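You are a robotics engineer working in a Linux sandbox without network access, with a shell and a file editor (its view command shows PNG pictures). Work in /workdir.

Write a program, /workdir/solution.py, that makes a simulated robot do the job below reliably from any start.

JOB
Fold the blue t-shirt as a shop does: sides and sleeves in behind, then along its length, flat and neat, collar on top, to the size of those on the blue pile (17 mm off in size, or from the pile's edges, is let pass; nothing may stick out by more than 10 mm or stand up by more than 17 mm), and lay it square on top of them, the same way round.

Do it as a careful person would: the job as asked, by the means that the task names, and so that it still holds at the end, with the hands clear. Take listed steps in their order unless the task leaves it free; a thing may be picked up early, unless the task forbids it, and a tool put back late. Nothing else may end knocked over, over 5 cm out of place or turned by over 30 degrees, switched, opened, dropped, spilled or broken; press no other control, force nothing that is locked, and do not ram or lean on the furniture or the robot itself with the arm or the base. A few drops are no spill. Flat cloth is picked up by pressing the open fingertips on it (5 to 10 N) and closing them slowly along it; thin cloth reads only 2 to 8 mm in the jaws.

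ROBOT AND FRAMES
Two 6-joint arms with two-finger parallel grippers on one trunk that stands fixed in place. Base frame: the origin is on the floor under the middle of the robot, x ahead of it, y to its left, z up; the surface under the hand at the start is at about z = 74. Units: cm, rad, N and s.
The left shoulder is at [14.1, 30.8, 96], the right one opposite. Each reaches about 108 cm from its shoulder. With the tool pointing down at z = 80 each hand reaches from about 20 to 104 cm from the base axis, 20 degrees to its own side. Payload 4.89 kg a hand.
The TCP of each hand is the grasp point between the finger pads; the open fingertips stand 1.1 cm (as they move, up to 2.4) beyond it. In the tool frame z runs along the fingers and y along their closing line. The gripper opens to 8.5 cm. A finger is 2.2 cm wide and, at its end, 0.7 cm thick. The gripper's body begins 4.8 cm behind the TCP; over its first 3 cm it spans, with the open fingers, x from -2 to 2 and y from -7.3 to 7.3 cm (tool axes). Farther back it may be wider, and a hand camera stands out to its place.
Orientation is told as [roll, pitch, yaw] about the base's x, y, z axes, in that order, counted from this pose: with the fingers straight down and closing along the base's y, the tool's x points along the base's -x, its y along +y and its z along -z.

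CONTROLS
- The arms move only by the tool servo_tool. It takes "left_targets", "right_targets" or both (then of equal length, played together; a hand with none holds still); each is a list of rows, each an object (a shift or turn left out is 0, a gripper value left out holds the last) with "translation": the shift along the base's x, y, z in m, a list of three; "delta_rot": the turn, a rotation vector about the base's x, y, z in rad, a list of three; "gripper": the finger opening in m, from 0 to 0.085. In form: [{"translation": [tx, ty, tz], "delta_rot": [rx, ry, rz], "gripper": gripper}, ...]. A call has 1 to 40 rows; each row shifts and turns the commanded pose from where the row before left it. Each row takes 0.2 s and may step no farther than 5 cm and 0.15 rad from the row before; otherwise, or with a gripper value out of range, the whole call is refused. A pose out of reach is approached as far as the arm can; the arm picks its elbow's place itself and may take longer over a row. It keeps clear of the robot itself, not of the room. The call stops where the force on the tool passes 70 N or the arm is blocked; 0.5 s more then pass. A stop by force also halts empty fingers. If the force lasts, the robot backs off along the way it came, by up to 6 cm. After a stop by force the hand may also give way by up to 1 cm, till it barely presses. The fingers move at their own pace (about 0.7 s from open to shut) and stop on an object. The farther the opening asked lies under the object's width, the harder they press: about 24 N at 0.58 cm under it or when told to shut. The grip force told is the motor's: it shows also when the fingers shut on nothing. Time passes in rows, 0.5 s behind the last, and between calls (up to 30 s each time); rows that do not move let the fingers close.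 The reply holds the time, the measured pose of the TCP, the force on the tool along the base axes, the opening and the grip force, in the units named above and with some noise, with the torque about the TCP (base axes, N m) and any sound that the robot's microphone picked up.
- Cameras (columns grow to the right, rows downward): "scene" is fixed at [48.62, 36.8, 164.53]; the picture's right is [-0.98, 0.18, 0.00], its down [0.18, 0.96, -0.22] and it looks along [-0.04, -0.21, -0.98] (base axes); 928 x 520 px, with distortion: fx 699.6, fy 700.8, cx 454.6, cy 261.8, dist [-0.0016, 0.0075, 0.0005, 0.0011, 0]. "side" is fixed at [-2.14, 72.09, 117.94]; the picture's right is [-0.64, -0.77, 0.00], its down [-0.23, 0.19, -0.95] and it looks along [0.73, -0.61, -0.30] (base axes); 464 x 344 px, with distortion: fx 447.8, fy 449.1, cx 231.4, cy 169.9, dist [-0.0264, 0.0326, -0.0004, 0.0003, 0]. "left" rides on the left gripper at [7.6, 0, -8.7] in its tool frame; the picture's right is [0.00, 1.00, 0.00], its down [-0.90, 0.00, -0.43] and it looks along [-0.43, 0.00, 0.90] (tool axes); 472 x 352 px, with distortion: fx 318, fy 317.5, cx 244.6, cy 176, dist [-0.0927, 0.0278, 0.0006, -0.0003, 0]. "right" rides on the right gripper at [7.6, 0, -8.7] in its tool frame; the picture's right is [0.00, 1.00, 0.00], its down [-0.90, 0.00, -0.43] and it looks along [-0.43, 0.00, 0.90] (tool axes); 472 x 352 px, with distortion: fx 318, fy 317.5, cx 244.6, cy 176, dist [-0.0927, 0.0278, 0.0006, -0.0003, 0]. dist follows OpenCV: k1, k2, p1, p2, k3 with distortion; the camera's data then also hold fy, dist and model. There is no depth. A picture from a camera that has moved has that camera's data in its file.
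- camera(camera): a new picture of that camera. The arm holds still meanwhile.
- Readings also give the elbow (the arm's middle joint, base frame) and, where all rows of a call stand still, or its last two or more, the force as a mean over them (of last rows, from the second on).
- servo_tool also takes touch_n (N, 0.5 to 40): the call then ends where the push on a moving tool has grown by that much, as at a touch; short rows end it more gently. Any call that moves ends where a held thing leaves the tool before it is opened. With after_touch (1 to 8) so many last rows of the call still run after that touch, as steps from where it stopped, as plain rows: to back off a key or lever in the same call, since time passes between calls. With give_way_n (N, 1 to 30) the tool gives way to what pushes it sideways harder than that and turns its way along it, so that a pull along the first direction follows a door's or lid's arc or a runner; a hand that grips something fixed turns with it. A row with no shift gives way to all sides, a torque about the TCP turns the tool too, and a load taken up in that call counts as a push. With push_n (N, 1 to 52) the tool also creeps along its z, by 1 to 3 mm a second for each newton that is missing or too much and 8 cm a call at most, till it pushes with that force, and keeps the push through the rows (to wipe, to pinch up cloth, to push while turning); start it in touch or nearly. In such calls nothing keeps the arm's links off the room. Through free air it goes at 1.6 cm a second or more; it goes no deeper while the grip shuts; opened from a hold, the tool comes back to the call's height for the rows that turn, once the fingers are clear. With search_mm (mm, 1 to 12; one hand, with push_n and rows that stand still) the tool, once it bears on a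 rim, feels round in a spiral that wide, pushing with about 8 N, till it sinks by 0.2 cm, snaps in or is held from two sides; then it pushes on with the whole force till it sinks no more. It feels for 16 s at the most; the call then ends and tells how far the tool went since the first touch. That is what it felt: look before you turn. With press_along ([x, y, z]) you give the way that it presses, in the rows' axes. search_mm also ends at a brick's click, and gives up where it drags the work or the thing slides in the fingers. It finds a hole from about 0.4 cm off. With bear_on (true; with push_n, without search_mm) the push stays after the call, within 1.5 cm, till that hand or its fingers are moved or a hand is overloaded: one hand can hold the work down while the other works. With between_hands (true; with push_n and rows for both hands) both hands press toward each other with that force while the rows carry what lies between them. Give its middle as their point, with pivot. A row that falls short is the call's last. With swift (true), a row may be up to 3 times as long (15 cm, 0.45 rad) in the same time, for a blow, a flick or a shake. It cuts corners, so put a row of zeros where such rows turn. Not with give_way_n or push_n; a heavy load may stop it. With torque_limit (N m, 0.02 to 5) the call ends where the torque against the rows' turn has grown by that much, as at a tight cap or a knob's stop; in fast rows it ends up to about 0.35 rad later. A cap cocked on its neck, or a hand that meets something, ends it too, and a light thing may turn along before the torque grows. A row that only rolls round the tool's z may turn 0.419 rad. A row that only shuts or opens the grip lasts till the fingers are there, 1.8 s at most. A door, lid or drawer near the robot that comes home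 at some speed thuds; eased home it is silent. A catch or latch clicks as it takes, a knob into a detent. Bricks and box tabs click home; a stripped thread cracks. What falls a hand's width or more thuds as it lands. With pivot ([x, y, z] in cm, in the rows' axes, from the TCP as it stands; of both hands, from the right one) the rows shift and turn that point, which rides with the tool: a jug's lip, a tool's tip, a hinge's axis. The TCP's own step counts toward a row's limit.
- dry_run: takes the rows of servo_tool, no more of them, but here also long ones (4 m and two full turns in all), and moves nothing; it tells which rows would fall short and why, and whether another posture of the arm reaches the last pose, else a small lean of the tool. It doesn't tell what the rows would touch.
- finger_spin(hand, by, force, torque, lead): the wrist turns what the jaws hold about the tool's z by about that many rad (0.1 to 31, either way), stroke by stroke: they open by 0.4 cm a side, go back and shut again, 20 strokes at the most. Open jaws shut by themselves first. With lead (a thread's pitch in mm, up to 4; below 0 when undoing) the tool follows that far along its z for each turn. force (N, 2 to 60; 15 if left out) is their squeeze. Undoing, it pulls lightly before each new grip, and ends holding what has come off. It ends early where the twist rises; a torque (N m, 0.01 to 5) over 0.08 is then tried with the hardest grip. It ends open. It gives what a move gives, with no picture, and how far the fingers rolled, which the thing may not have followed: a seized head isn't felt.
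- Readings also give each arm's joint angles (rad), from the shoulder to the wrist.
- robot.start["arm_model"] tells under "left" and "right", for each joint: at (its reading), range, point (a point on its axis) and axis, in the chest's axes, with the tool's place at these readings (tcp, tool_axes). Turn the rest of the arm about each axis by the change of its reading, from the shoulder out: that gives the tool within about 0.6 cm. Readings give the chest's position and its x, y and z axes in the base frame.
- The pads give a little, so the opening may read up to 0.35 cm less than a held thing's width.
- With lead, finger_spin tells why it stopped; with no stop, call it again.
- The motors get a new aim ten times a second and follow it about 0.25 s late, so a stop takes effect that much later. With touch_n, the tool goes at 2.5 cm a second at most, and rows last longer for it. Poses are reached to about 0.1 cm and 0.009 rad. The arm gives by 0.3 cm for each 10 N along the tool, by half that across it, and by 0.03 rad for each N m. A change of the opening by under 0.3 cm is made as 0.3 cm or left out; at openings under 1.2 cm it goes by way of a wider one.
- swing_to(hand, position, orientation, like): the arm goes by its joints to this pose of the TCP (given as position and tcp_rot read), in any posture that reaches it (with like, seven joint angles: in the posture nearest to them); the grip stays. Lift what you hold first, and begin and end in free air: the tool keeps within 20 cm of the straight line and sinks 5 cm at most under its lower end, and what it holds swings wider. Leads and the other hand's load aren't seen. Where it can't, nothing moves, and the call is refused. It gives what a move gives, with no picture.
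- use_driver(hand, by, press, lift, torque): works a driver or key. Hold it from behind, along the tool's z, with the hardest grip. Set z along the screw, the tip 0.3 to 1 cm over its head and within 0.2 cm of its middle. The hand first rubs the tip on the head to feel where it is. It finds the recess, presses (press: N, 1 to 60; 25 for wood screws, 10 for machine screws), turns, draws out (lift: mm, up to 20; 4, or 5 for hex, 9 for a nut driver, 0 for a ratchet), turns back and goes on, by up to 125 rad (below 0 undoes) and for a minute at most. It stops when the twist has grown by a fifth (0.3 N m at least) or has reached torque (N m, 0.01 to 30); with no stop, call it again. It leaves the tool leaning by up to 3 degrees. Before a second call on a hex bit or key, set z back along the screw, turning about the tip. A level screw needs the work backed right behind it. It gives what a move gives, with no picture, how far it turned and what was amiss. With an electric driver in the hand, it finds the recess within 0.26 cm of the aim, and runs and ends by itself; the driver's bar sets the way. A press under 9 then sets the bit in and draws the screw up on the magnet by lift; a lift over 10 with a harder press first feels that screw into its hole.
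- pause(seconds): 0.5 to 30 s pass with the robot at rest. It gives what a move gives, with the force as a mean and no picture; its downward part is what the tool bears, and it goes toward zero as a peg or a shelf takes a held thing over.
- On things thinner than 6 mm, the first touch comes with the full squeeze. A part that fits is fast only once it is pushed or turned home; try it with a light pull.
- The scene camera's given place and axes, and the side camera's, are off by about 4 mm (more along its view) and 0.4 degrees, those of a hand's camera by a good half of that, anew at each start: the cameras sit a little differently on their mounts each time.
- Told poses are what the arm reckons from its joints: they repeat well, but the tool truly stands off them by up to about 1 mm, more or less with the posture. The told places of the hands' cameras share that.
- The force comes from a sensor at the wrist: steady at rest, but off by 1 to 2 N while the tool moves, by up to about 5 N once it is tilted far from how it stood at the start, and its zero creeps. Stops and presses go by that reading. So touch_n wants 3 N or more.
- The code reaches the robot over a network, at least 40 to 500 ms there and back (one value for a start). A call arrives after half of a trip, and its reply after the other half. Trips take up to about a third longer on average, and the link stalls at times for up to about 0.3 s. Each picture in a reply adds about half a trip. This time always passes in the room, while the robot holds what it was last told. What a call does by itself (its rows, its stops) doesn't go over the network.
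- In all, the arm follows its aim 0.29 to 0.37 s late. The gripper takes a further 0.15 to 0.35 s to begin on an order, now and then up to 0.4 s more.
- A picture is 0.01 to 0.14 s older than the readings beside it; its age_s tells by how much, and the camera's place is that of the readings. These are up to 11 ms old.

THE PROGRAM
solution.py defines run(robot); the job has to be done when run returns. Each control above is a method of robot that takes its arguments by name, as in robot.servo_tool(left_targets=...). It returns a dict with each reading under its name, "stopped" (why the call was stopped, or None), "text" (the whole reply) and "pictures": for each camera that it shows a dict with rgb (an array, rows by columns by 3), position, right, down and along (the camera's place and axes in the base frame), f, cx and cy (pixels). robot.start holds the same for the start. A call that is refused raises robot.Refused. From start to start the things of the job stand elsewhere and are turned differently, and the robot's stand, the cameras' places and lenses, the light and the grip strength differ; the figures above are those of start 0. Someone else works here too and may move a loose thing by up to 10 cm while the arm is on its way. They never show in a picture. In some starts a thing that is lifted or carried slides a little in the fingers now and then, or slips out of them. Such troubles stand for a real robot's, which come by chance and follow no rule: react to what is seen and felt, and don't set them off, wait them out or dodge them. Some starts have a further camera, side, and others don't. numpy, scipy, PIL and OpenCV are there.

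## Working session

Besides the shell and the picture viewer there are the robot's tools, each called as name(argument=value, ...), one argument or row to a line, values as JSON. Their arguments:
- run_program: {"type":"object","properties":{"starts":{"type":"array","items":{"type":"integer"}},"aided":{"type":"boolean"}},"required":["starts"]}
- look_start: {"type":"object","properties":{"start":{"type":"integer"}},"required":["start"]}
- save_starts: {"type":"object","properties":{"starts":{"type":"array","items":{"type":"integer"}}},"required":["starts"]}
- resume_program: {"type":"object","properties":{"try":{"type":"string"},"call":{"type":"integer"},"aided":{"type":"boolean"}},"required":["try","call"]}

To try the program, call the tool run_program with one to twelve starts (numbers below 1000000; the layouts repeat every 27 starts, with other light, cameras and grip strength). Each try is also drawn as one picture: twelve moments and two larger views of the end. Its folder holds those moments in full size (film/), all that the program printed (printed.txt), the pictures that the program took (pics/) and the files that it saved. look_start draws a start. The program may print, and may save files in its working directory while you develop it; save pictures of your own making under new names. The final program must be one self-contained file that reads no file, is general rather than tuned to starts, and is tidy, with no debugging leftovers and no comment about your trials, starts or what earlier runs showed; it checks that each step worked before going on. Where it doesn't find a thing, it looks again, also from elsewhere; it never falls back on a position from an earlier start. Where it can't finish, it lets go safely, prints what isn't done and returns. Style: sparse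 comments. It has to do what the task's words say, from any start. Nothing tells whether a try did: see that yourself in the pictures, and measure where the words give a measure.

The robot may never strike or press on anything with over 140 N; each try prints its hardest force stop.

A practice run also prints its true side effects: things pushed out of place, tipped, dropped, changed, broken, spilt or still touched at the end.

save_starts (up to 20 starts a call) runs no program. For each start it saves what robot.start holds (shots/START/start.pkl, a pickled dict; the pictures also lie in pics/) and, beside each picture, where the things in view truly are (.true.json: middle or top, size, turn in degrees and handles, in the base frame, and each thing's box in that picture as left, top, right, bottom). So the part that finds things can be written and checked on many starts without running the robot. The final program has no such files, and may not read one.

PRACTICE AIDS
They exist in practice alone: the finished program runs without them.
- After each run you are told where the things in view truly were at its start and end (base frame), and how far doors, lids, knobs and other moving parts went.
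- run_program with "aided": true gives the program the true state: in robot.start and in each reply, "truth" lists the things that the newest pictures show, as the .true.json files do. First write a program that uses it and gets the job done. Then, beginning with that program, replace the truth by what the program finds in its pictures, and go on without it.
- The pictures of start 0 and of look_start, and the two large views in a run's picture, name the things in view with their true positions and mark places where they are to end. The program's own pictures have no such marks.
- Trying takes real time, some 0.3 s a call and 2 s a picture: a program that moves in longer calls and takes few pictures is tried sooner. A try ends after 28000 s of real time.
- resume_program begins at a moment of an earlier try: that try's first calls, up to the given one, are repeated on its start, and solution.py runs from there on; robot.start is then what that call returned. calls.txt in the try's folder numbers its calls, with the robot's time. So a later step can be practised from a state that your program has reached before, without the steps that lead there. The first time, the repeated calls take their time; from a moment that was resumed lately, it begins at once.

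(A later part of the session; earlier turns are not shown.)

```bash
cd /workdir; ls; ls dev; cat dev/base.py
```

```text
__pycache__
dev
pics
runs
shots
solution.py
start0
tmp
base.py
devtools.py
e1.py
e2.py
e3.py
e4.py
e5.py
e6.py
e7.py
e8.py
hook.py
mk.sh
mock.py
sheet.py
skills.py
skills2.py
view.py
vision.py
x.py
"""Spreads a crumpled t-shirt, folds it as a shop does and lays it on the pile."""
import itertools

import cv2
import numpy as np
from scipy import ndimage as ndi
from scipy import optimize
from scipy.spatial.transform import Rotation as Rot

HANDS = ("left", "right")
SIDE = {"left": 1, "right": -1}
UP = np.array([0.0, 0.0, 1.0])
DOWN = np.diag([-1.0, 1.0, -1.0])
CAMERA_AT = np.array([7.6, 0.0, -8.7])
CAMERA_AXES = np.array([[0, -0.902, -0.431], [1, 0, 0], [0, -0.431, 0.902]])
OPEN = 8.5


class Trouble(Exception):
    pass


def unit(v):
    v = np.asarray(v, float)
    return v / (np.linalg.norm(v) + 1e-12)


def perp(v):
    return np.array([-v[1], v[0]])


def heading(angle):
    return np.array([np.cos(angle), np.sin(angle)])


def at(xy, z):
    return np.array([xy[0], xy[1], z], float)


def spin(axis, angle):
    return Rot.from_rotvec(unit(axis) * angle).as_matrix()


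def turn_between(R, S):
    return Rot.from_matrix(S @ R.T).as_rotvec()


def pointing(along, yaw=0.0):
    """The tool turned by yaw about the vertical, then leant the shortest way to point along."""
    along = unit(along)
    return spin(np.cross(-UP, along), np.arccos(np.clip(-along[2], -1, 1))) @ spin(UP, yaw) @ DOWN


def tip_length(opening):
    return np.sqrt(5.75 ** 2 - (opening / 2 - 0.55) ** 2) - 3.3


class Arm:
    """Closed-form model of one arm with its elbow up, for reach and clearance."""

    def __init__(self, hand, start):
        model = start["arm_model"][hand]
        point = np.array(model["point"]) + start["chest position"]
        across = unit(model["axis"][1])
        flat = lambda v: np.linalg.norm(v - across * (v @ across))
        self.base = point[0]
        self.upper, self.fore = flat(point[3] - point[1]), flat(point[4] - point[3])
        self.offset = (point[5] - point[0]) @ across
        self.link = abs((point[6] - point[5]) @ unit(model["axis"][5]))
        tcp = np.array(model["tcp"]) + start["chest position"]
        self.tool = abs((tcp - point[5]) @ unit(model["axis"][6]))

    def balls(self, p, R):
        """Balls (x, y, z, radius) that fill the arm at this pose, or None if it is out of reach."""
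        wrist = p - self.tool * R[:, 2]
        d = (wrist - self.base)[:2]
        if np.linalg.norm(d) < 28:
            return None
        out = at(heading(np.arctan2(d[1], d[0]) - np.arcsin(self.offset / np.linalg.norm(d))), 0)
        across = np.cross(UP, out)
        link = np.cross(R[:, 2], across)
        if np.linalg.norm(link) < 0.4:
            return None
        link = unit(link)
        if R[:, 0] @ link > 0.98:
            return None
        bend = wrist - self.link * link
        fore = bend - self.offset * across
        run, rise = (fore - self.base) @ out, (fore - self.base)[2]
        span = np.hypot(run, rise)
        if not 20 < span < self.upper + self.fore - 1.0:
            return None
        lift = np.arctan2(rise, run) + np.arccos(
            (self.upper ** 2 + span ** 2 - self.fore ** 2) / (2 * self.upper * span))
        elbow = self.base + self.upper * (out * np.cos(lift) + UP * np.sin(lift))
        inner = self.offset * across
        rods = [(self.base + inner, elbow + inner, 7.0, 8), (elbow, fore, 5.0, 8), (fore, bend, 5.5, 3),
                (bend, wrist + 2 * link, 5.0, 3), (wrist - 2 * R[:, 2], p - 9 * R[:, 2], 4.8, 5),
                (p + R @ [0, -3.8, -5.8], p + R @ [0, 3.8, -5.8], 2.4, 3), (p + R @ [5, 0, -11], p + R @ [8.3, 0, -10.3], 2.8, 2),
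                (p + R @ [0, -1.5, 0], p + R @ [0, 1.5, 0], 1.6, 2)]
        return np.vstack([np.column_stack([np.linspace(a, b, n), np.full(n, r)]) for a, b, r, n in rods])


def gap(a, b):
    return (np.linalg.norm(a[:, None, :3] - b[None, :, :3], axis=2) - a[:, None, 3] - b[None, :, 3]).min()


class Rig:
    """Moves the two arms along lists of poses."""

    def __init__(self, robot):
        self.robot = robot
        self.last = robot.start
        self.arm = {hand: Arm(hand, robot.start) for hand in HANDS}
        self.table = 74.0
        self.wall = 200.0

    def pose(self, hand):
        R = Rot.from_euler("xyz", self.last[hand + "_tcp_rot"]).as_matrix() @ DOWN
        return np.array(self.last[hand + "_position"], float), R

    def force(self, hand):
        return np.array(self.last[hand + "_contact_force"], float)

    def opening(self, hand):
        return self.last[hand + "_opening"]

    def balls(self, hand, pose):
        """The arm's balls at a pose that it reaches without touching the table or the wall, else None."""
        b = self.arm[hand].balls(*pose)
        if b is None or (b[:, 0] + b[:, 3]).max() > self.wall or (b[8:-2, 2] - b[8:-2, 3]).min() < self.table + 0.5:
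            return None
        return b

    def clearance(self, poses):
        balls = [self.balls(hand, poses[hand]) for hand in poses]
        if any(b is None for b in balls):
            return -100.0
        return gap(*balls) if len(balls) == 2 else 100.0

    def reaching(self, hand, p, R):
        """R leant just as far as the arm needs to reach p."""
        arm = self.arm[hand]
        axis = np.cross(at(p - arm.base, 0), UP)
        for lean in sorted(np.arange(-15, 33) * 0.04, key=abs):
            S = spin(axis, lean) @ R
            if self.balls(hand, (p, S)) is not None:
                return S
        return R

    def steps(self, ways, speed, start=None):
        """Cuts ways (hand: list of poses) into steps of one row each, the hands in time with each other."""
        now = start or {hand: self.pose(hand) for hand in ways}
        out = {hand: [now[hand]] for hand in ways}
        for i in range(max(map(len, ways.values()))):
            legs = {}
            for hand, way in ways.items():
                (p, R), (q, S) = out[hand][-1], way[min(i, len(way) - 1)]
                legs[hand] = p, R, q - p, turn_between(R, R if S is None else S)
            n = int(np.ceil(max(max(np.linalg.norm(d) / speed, np.linalg.norm(w) / 0.14, 0.1)
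                                for _, _, d, w in legs.values())))
            for hand, (p, R, d, w) in legs.items():
                out[hand] += [(p + d * k / n, Rot.from_rotvec(w * k / n).as_matrix() @ R) for k in range(1, n + 1)]
        return out

    def move(self, ways, speed=4.8, grip=None, **options):
        """Follows the ways at speed cm a row and tells whether the hands got to their ends."""
        steps = self.steps(ways, speed)
        rows = {hand: [{"translation": ((q - p) / 100).tolist(), "delta_rot": turn_between(R, S).tolist()}
                       for (p, R), (q, S) in zip(way, way[1:])] for hand, way in steps.items()}
        if grip is not None:
            for hand in rows:
                rows[hand][0]["gripper"] = grip / 100
        for i in range(0, len(next(iter(rows.values()))), 40):
            self.servo({hand: r[i:i + 40] for hand, r in rows.items()}, **options)
            ends = {hand: way[min(i + 40, len(way) - 1)][0] for hand, way in steps.items()}
            if self.last["stopped"] or any(np.linalg.norm(self.pose(h)[0] - p) > 1.5 for h, p in ends.items()):
                return False
        return True

    def servo(self, rows, **options):
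        self.last = self.robot.servo_tool(**{hand + "_targets": r for hand, r in rows.items()}, **options)

    def picture(self, camera):
        return self.robot.camera(camera=camera)["pictures"][camera]
```

```bash
cd /workdir; cat dev/vision.py; cat dev/skills.py
```

```text
CELL = 0.2


def project(pic, points):
    d = np.asarray(points, float) - pic["position"]
    depth = d @ np.asarray(pic["along"])
    x, y = (d @ np.asarray(pic[axis]) / np.maximum(depth, 1e-3) for axis in ("right", "down"))
    k1, k2, p1, p2, k3 = pic.get("dist", np.zeros(5))
    r2 = np.minimum(x * x + y * y, 1.5)
    radial = 1 + r2 * (k1 + r2 * (k2 + r2 * k3))
    u = pic["f"] * (x * radial + 2 * p1 * x * y + p2 * (r2 + 2 * x * x)) + pic["cx"]
    v = pic.get("fy", pic["f"]) * (y * radial + p1 * (r2 + 2 * y * y) + 2 * p2 * x * y) + pic["cy"]
    return np.where((depth > 1)[..., None], np.stack([u, v], -1), -1e4)


def camera_pose(eye, target, top=(-1, 0, 0)):
    """The tool's pose that sets its camera at eye, looking at target, with top at the top of the picture."""
    along = unit(target - eye)
    right = unit(np.cross(along, top))
    R = Rot.from_matrix(np.column_stack([right, np.cross(along, right), along]) @ CAMERA_AXES.T).as_matrix()
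    return eye - R @ CAMERA_AT, R


def unhidden(pic, pose):
    """The pixels of a hand's picture that its own open fingers don't cover."""
    free = np.full(pic["rgb"].shape[:2], 255, np.uint8)
    p, R = pose
    for side in (-1, 1):
        for box in (((-1.25, 1.25), (4.1, 5.3), (-3.0, 1.25)), ((-1.2, 1.2), (4.1, 6.2), (-4.6, -1.0)),
                    ((-1.7, 1.7), (4.1, 7.6), (-5.0, -2.9))):
            corners = np.array(list(itertools.product(*box))) * [1, side, 1]
            hull = cv2.convexHull(project(pic, p + corners @ R.T).astype(np.int32))
            cv2.fillConvexPoly(free, hull, 0)
    return free


class Plan:
    """A picture redrawn as seen from straight above, on a level plane; rows run along x, columns along y."""

    def __init__(self, pic, free, middle, z, half=45.0, cell=CELL):
        self.pic, self.z, self.cell = pic, z, cell
        self.origin = np.asarray(middle[:2], float) - half
        n = int(2 * half / cell)
        self.xy = self.origin + cell * np.stack(np.mgrid[:n, :n], -1)
        uv = project(pic, np.dstack([self.xy, np.full((n, n), z)])).astype(np.float32)
        self.rgb = cv2.remap(pic["rgb"], uv[..., 0], uv[..., 1], cv2.INTER_LINEAR, borderMode=cv2.BORDER_REPLICATE)
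        self.seen = cv2.remap(free, uv[..., 0], uv[..., 1], cv2.INTER_LINEAR) > 250
        r, g, b = cv2.GaussianBlur(self.rgb.astype(np.float32), (0, 0), 0.7).transpose(2, 0, 1) + 6
        self.grey = (r + g + b) / 3
        self.blueness = (b - r) / (b + r)
        plain = np.median(self.blueness[self.seen & (self.grey >= np.median(self.grey[self.seen]))])
        self.blueness -= plain
        self.print = self.seen & (self.blueness < -0.22) & (self.grey > 50)
        blue = ndi.binary_opening(self.seen & (self.blueness > 0.27), iterations=2)
        self.cloth = ndi.binary_fill_holes(blue | ndi.binary_dilation(self.print, iterations=int(0.9 / cell))
                                           & ndi.binary_closing(blue, iterations=int(5 / cell)))

    def blobs(self, least=60.0):
        labels, n = ndi.label(self.cloth)
        found = [Blob(self, labels == i + 1) for i in range(n) if (labels == i + 1).sum() * self.cell ** 2 > least]
        return sorted(found, key=lambda blob: -blob.area)

    def sample(self, field, xy):
        index = (np.asarray(xy, float) - self.origin) / self.cell
        return ndi.map_coordinates(field.astype(np.float32), np.moveaxis(index, -1, 0), order=1, mode="nearest")


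class Blob:
    """One patch of cloth in a plan."""

    def __init__(self, plan, mask):
        self.plan, self.mask = plan, mask
        self.area = mask.sum() * plan.cell ** 2
        self.middle = plan.xy[mask].mean(0)
        line = max(cv2.findContours(mask.astype(np.uint8), cv2.RETR_EXTERNAL, cv2.CHAIN_APPROX_NONE)[0], key=len)
        self.outline = plan.origin + plan.cell * line[:, 0, ::-1]
        rim = ndi.binary_dilation(mask, iterations=3)
        self.whole = plan.seen[rim].all() and not (rim[[0, -1]].any() or rim[:, [0, -1]].any())
        self.print = plan.print & mask
        self.print_area = self.print.sum() * plan.cell ** 2

    def ends(self):
        d = np.linalg.norm(self.outline[:, None] - self.outline[None], axis=2)
        return self.outline[list(np.unravel_index(d.argmax(), d.shape))]

    def inward(self, tip, reach=4.0):
        inside = self.plan.xy[self.mask]
        return unit(inside[np.linalg.norm(inside - tip, axis=1) < reach].mean(0) - tip)


def near_edge(pic, free, table):
    """(certainty, x) of the table's edge on the robot's side: a step from dark floor to light top."""
    plan = Plan(pic, free, (50, pic["position"][1]), table, half=40, cell=0.4)
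    grey = np.log(plan.grey)
    usable = (plan.seen & ~ndi.binary_dilation(plan.cloth, iterations=8))
    usable = usable[4:] & usable[:-4]
    step = np.where(usable, np.clip(grey[4:] - grey[:-4], -0.3, 0.3), 0).sum(1) / np.maximum(usable.sum(1), 60)
    step = ndi.uniform_filter1d(step, 3)
    row = step[:int(58 / 0.4)].argmax()
    return step[row], plan.origin[0] + (row + 2) * plan.cell


class Folder:
    def __init__(self, robot):
        self.rig = Rig(robot)
        self.table = 74.0
        self.edge = None
        self.spot = None

    def parking(self, hand, clear_of):
        y = max(SIDE[hand] * clear_of[1] + 48, 42) * SIDE[hand]
        p = np.array([40.0, np.clip(y, -100, 100), self.table + 38])
        return p, DOWN

    def look(self, target, height=62.0, z=0.4, hand=None):
        """Looks down on a place with one hand's camera while the other hand keeps out of the way."""
        rig = self.rig
        hand = hand or ("left" if target[1] > -12 else "right")
        other = HANDS[hand == "left"]
        home = unit(rig.arm[hand].base[:2] - target)
        for back in np.arange(0, 70, 2.0):
            view = camera_pose(at(target + back * home, self.table + height), at(target + [0.1 * height, 0], self.table))
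            if rig.arm[hand].balls(*view) is not None and rig.arm[hand].balls(view[0] + UP, view[1]) is not None:
                break
        self.travel({hand: view, other: self.parking(other, target)}, grip=OPEN)
        pic = rig.picture(hand)
        self.free = unhidden(pic, rig.pose(hand))
        return Plan(pic, self.free, target, self.table + z)

    def travel(self, goals, grip=None):
        """Takes empty hands to these poses, over everything on the table."""
        rig = self.rig
        safe = self.table + 13
        ways = {}
        for hand, (q, S) in goals.items():
            p, R = rig.pose(hand)
            a, b = at(p, max(p[2], safe)), at(q, max(q[2], safe))
            ways[hand] = [(a, rig.reaching(hand, a, R)), (b, rig.reaching(hand, b, S)), (q, S)]
        for k in (0, 2):
            if all(np.linalg.norm(w[k][0] - (rig.pose(h)[0] if k == 0 else w[1][0])) < 0.5 for h, w in ways.items()):
                for h, w in ways.items():
                    w[k] = None
        ways = {h: [x for x in w if x is not None] for h, w in ways.items()}
        ok = rig.move(ways, grip=grip)
        if not ok:
            log("travel short")
            rig.move({h: [g] for h, g in goals.items()})
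        return ok

    def pinch_poses(self, hand, xy, across, opening, slack=1.6):
        """(cost, pose) for each way of setting the fingertips on xy, closing about along across."""
        yaw0 = np.arctan2(across[1], across[0]) - np.pi / 2
        out = []
        for twist, lean, half in itertools.product((0, .3, -.3, .6, -.6, .9, -.9, 1.25, -1.25, 1.57), np.arange(-4, 5) * 0.165, (0, np.pi)):
            if abs(twist) > slack:
                continue
            yaw = (yaw0 + twist + half + np.pi) % (2 * np.pi) - np.pi
            if abs(yaw) > 2.0:
                continue
            R = spin(UP, yaw) @ DOWN @ spin([0, 1, 0], lean)
            p = at(xy, self.table) - R @ [-1.1 * np.sign(lean) * 0, 0, tip_length(opening)] + UP * 1.1 * abs(np.sin(lean))
            if self.rig.arm[hand].balls(p, R) is not None and self.rig.arm[hand].balls(p + 6 * UP, R) is not None:
                out.append((abs(twist) + 1.5 * abs(lean) + 0.1 * abs(yaw), (p, R)))
        return sorted(out, key=lambda c: c[0])

    def pair_poses(self, spots, opening):
        """The best way to share two (place, closing line) spots between the hands: cost, poses, spot of each hand."""
        best = (np.inf, None, None)
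        for order in ((0, 1), (1, 0)):
            options = [self.pinch_poses(hand, *spots[i], opening)[:14] for hand, i in zip(HANDS, order)]
            crossed = 0.03 * (spots[order[1]][0][1] - spots[order[0]][0][1])
            for (a, left), (b, right) in sorted(itertools.product(*options), key=lambda c: c[0][0] + c[1][0]):
                if a + b + crossed > best[0]:
                    break
                poses = {"left": left, "right": right}
                if self.rig.clearance(poses) > 1.5:
                    best = (a + b + crossed, poses, dict(zip(HANDS, order)))
                    break
        return best

    def pinch(self, poses, opening, push=7.0, mode=0):
        rig = self.rig
        self.travel({h: (p + 6 * UP, R) for h, (p, R) in poses.items()}, grip=opening)
        tiny = {"translation": [0, 0, 1e-5]}
        shut = [dict(tiny, gripper=w / 100) for w in np.linspace(opening, 0, 6)[1:]] + [tiny] * 2
        if mode == 0:
            rig.move({h: [(p + 0.5 * UP, R)] for h, (p, R) in poses.items()}, speed=2.5)
            rig.servo({h: [tiny] * 3 + shut for h in poses}, push_n=push, press_along=[0, 0, -1])
        else:
            rig.move({h: [(p + 1.0 * UP, R), (p + 0.2 * UP, R)] for h, (p, R) in poses.items()}, speed=2.5)
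            rig.servo({h: shut for h in poses})

    def carrying(self, hand, p, R, lean=(0, 0)):
        """R set upright, closing along x or y, whichever is nearer, leant as asked and as reach demands."""
        return p, self.rig.reaching(hand, p, pointing([lean[0], lean[1], -1], R))

    def hang_and_lay(self, yaws, way, length, width=None, inward=0.0):
        rig = self.rig
        x0, y0 = self.spot
        held = {h: rig.pose(h)[0] for h in HANDS}
        apart = np.linalg.norm(held["left"] - held["right"])
        end = x0 + way * 19
        begin = end - way * (length + 9)
        top = self.table + length + 5

        def both(x, z, span, lean=0.0):
            return {h: self.carrying(h, np.array([x, y0 + SIDE[h] * span / 2, z]), yaws[h], (lean, -SIDE[h] * inward)) for h in HANDS}

        def follow(*keys, **kw):
            return rig.move({h: [k[h] for k in keys] for h in HANDS}, **kw)

        up = {h: (held[h] + 14 * UP, rig.reaching(h, held[h] + 14 * UP, rig.pose(h)[1])) for h in HANDS}
        if width is None:
            mid = np.clip(begin, 50, 70)
            follow(up, both(mid, top, apart))
            wide = both(mid, top, 48)
            follow({h: (wide[h][0], None) for h in HANDS}, speed=0.35, touch_n=3.5)
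            width = np.linalg.norm(rig.pose("left")[0] - rig.pose("right")[0]) - 0.8
            log("width", width)
            first = []
        else:
            first = [up, both(np.clip(begin, 50, 70), top, width)]
        keys = first + [both(begin, top, width), both(begin + way * 4, top - 5, width),
               both(begin + way * (length * 0.55 + 4), top - 5 - length / 2, width, -way * 0.2),
               both(end - way * 4, self.table + 5, width, -way * 0.5), both(end, self.table + 3, width, -way * 0.5)]
        follow(*keys, speed=4.4)
        rig.servo({h: [{"gripper": 0.035, "translation": [0, 0, 1e-5]}] + [{"translation": [0, 0, 1e-5]}] * 2 for h in HANDS})
        follow(both(end + way * 3, self.table + 9, width, -way * 0.5))

    def shirt(self, guess, **kw):
        for _ in range(3):
            plan = self.look(guess, **kw)
            blob = min(plan.blobs(), key=lambda b: np.linalg.norm(b.middle - guess))
            if blob.whole:
                break
            guess = blob.middle
        return blob
```

```bash
cd /workdir; cat dev/skills2.py; cat dev/x.py
```

```text
TIP = 2.42
STILL = {"translation": [0.0, 0.0, 1e-5]}


def tip_pose(tip, R):
    """The pose that sets the middle of the shut fingertips on tip."""
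    return tip - TIP * R[:, 2], R


class Folder(Folder):
    def stances(self, across, twists=(0.0,), leans=(0, 1, -1, 2, -2, 3, -3, 4, -4)):
        """(cost, R) for tools that close along across, upright or leant about that line."""
        for twist, lean, half in itertools.product(twists, leans, (0, np.pi)):
            yaw = (np.arctan2(across[1], across[0]) - np.pi / 2 + twist + half + np.pi) % (2 * np.pi) - np.pi
            yield abs(twist) + 0.25 * abs(lean) + 0.08 * abs(yaw), spin(UP, yaw) @ DOWN @ spin([0, 1, 0], 0.16 * lean)

    def choose(self, jobs, hands=HANDS, margin=1.0):
        """Shares the jobs (lists of (cost, way)) between the hands: the cheapest ways that are free."""
        rig = self.rig

        def free(hand, job):
            found = []
            for cost, way in sorted(job, key=lambda option: option[0]):
                balls = list(itertools.takewhile(lambda b: b is not None, (rig.balls(hand, pose) for pose in way)))
                if len(balls) == len(way):
                    found.append((cost - 0.004 * SIDE[hand] * way[0][0][1], way, balls))
                if len(found) == (1 if len(jobs) == 1 else 12):
                    break
            return found

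        options = [(sum(o[0] for o in combo), order, combo) for order in itertools.permutations(hands, len(jobs))
                   for combo in itertools.product(*(free(hand, job) for hand, job in zip(order, jobs)))]
        for _, order, combo in sorted(options, key=lambda option: option[0]):
            if len(combo) == 1 or min(gap(a, b) for a, b in zip(combo[0][2], combo[1][2])) > margin:
                return {hand: o[1] for hand, o in zip(order, combo)}
        return None

    def footing(self, xy, R, z=None):
        return tip_pose(at(xy, (z or self.table) + 1.1 * abs(R[2, 0])), R)

    def fold_job(self, edge, inward, crease, bite=2.5, opening=3.5, rise=0.8, tilt=0.5, land=1.3):
        """Ways that pinch the cloth's edge and lay it over about a crease that far inside it."""
        grip = edge + bite * inward
        arm = crease - bite
        axis = np.cross(at(inward, 0), -UP)
        job = []
        for cost, R in self.stances(inward):
            foot = 1.1 * abs(R[2, 0])
            way = [self.footing(edge + (bite - opening / 2) * inward, R), self.footing(grip - 0.15 * inward, R)]
            for s in np.linspace(0, 1, 7)[1:]:
                along = arm * (1 - np.cos(np.pi * s) * (0.75 + 0.25 * abs(np.cos(np.pi * s))))
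                z = self.table + foot + rise * arm * np.sin(np.pi * s) + land * s
                way.append(tip_pose(at(grip + along * inward, z), spin(axis, tilt * s) @ R))
            p, S = way[-1]
            way += [(p + at(0.3 * inward, 0.7), S), (p + at(2.5 * inward, 5), S)]
            job.append((cost, way))
        return job

    def grasp(self, ways, opening, push=6.0, high=0.25):
        """Presses the open fingertips on the first pose of each way and shuts them on the way to the second."""
        rig = self.rig
        self.travel({h: (way[0][0] + 5 * UP, way[0][1]) for h, way in ways.items()}, grip=opening)
        zero = {h: rig.force(h)[2] for h in ways}
        lift = high + tip_length(opening) - TIP
        rig.move({h: [(way[0][0] + (lift + 0.8) * UP, way[0][1]), (way[0][0] + lift * UP, way[0][1])] for h, way in ways.items()}, speed=2.5)
        rows = {}
        for h, way in ways.items():
            down = np.clip(0.03 * (push - rig.force(h)[2] + zero[h]), -0.8, 0.2) / 100
            shift = (way[1][0] - way[0][0]) / 500
            rows[h] = [{"translation": [0, 0, -down]}] + [
                {"translation": (shift + [0, 0, (tip_length(b) - tip_length(a)) / 100 + 1e-5]).tolist(), "gripper": b / 100}
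                for a, b in zip(np.linspace(opening, 0, 6), np.linspace(opening, 0, 6)[1:])] + [STILL]
        rig.servo(rows)

    def stroke(self, ways, opening=3.5, speed=3.0, **kw):
        rig = self.rig
        self.grasp(ways, opening, **kw)
        rig.move({h: way[2:-2] for h, way in ways.items()}, speed=speed)
        self.release(ways)

    def release(self, ways, opening=3.0):
        rig = self.rig
        rig.move({h: [rig.pose(h), way[-2], way[-2], way[-2], way[-2], way[-1]] for h, way in ways.items()}, speed=2.5, grip=opening)


def watch(f, hand, eye, target, go=True):
    rig = f.rig
    eye, target = np.array(eye, float), np.array(target, float)
    for top in ((0, 0, 1), (1, 0, 1), (-1, 0, 1), (0, 1, 1), (0, -1, 1), (1, 0, 0), (-1, 0, 0), (0, 1, 0), (0, -1, 0), (0, 0, -1)):
        pose = camera_pose(eye, target, top)
        way = rig.steps({hand: [pose]}, 4.8)[hand]
        if all(rig.balls(hand, q) is not None for q in way):
            log("top", top)
            rig.move({hand: [pose]})
            return True
    log("no view")



def leaning(v, tilt, side):
    return spin(np.cross(at(v, 0), UP), tilt) @ spin(UP, np.arctan2(v[1], v[0]) + side * np.pi / 2) @ DOWN

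def rect(blob, v):
    (x, y), (a, b), ang = cv2.minAreaRect(blob.outline.astype(np.float32))
    ax = [heading(np.radians(ang) + k * np.pi / 2) for k in range(4)]
    k = int(np.argmax([w @ v for w in ax]))
    log("rect", np.array([x, y, np.degrees(np.arctan2(ax[k][1], ax[k][0])), (a, b)[k % 2], (b, a)[k % 2]]), blob.area)
    return np.array([x, y]), ax[k], (a, b)[k % 2], (b, a)[k % 2]

def slide(f, c, goal, yaw0, turn, push=4.0, z=None):
    rig = f.rig; z = z or f.table
    R = spin(UP, yaw0) @ DOWN
    f.travel({"left": (at(c, z + 7), R)}, grip=OPEN)
    rig.move({"left": [(at(c, z + 2.8), R)]})
    rig.move({"left": [(at(c, z + 0.5), R)]}, speed=0.4, touch_n=3)
    h = rig.pose("left")[0][2]
    way = [(at(c + (goal - c) * s, h), spin(UP, turn * s) @ R) for s in (0.5, 1)]
    rig.move({"left": way}, speed=2.0, push_n=push)
    p, S = rig.pose("left")
    rig.move({"left": [(p + 7 * UP, S)]})


def corner_drag(f, c, v, L, W, goal, top, tilt=0.5, w=5.0, bite=3.0, lift=1.8, shots=("side",)):
    rig = f.rig
    u = perp(v); corner = c - v * L / 2 + u * W / 2
    d = unit(c - corner); corner = corner + 0.6 * d
    side = -1 if np.arctan2(d[1], d[0]) > 0 else 1
    R = leaning(d, tilt, side); a = R[:, 2]; n = at(d * np.cos(tilt), np.sin(tilt))
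    def low(x, w, z=0.15):
        return at(corner + x * d, f.table + z + 0.7 * np.sin(tilt)) - a * tip_length(w) + n * w / 2, R
    x0 = bite - w * np.cos(tilt) + 0.5
    f.travel({"left": low(x0, w, 5)}, grip=w)
    rig.move({"left": [low(x0, w, 1), low(x0, w)]}, speed=2)
    ws = np.linspace(w, 0.6, 7); xs = np.linspace(x0, bite - 0.5, 7)
    P = [low(x, k)[0] for x, k in zip(xs, ws)]
    rows = [dict(STILL, gripper=ws[1] / 100)] + [{"translation": ((q - p) / 100).tolist(), "gripper": k / 100} for p, q, k in zip(P, P[1:], list(ws[2:]) + [0])] + [STILL]
    rig.servo({"left": rows})
    g = corner + (bite - 0.3) * d; shift = goal - c
    m = unit(shift); far = np.linalg.norm(shift)
    def shoot():
        for cam in shots: rig.picture(cam)
    e = g + shift
    rig.move({"left": [tip_pose(at(g + 0.5 * m, f.table + 2), R), tip_pose(at(e - 33 * m, f.table + 2.5), R), tip_pose(at(e - 27 * m, top + lift + 0.5), R), tip_pose(at(e - 17 * m, top + lift), R)]}, speed=2.5)
    shoot()
    rig.move({"left": [tip_pose(at(e - 8 * m, top + lift), R)]}, speed=2)
    shoot()
    rig.move({"left": [tip_pose(at(e, top + 1.2), R)]}, speed=2)
    p, _ = rig.pose("left")
    rig.move({"left": [(p + k * n, R) for k in (0.1, 0.2, 0.4, 0.6, 0.7)] + [(p + 0.7 * n + at(-2.5 * d, 6), R)]}, speed=2, grip=4.5)
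    shoot()
```

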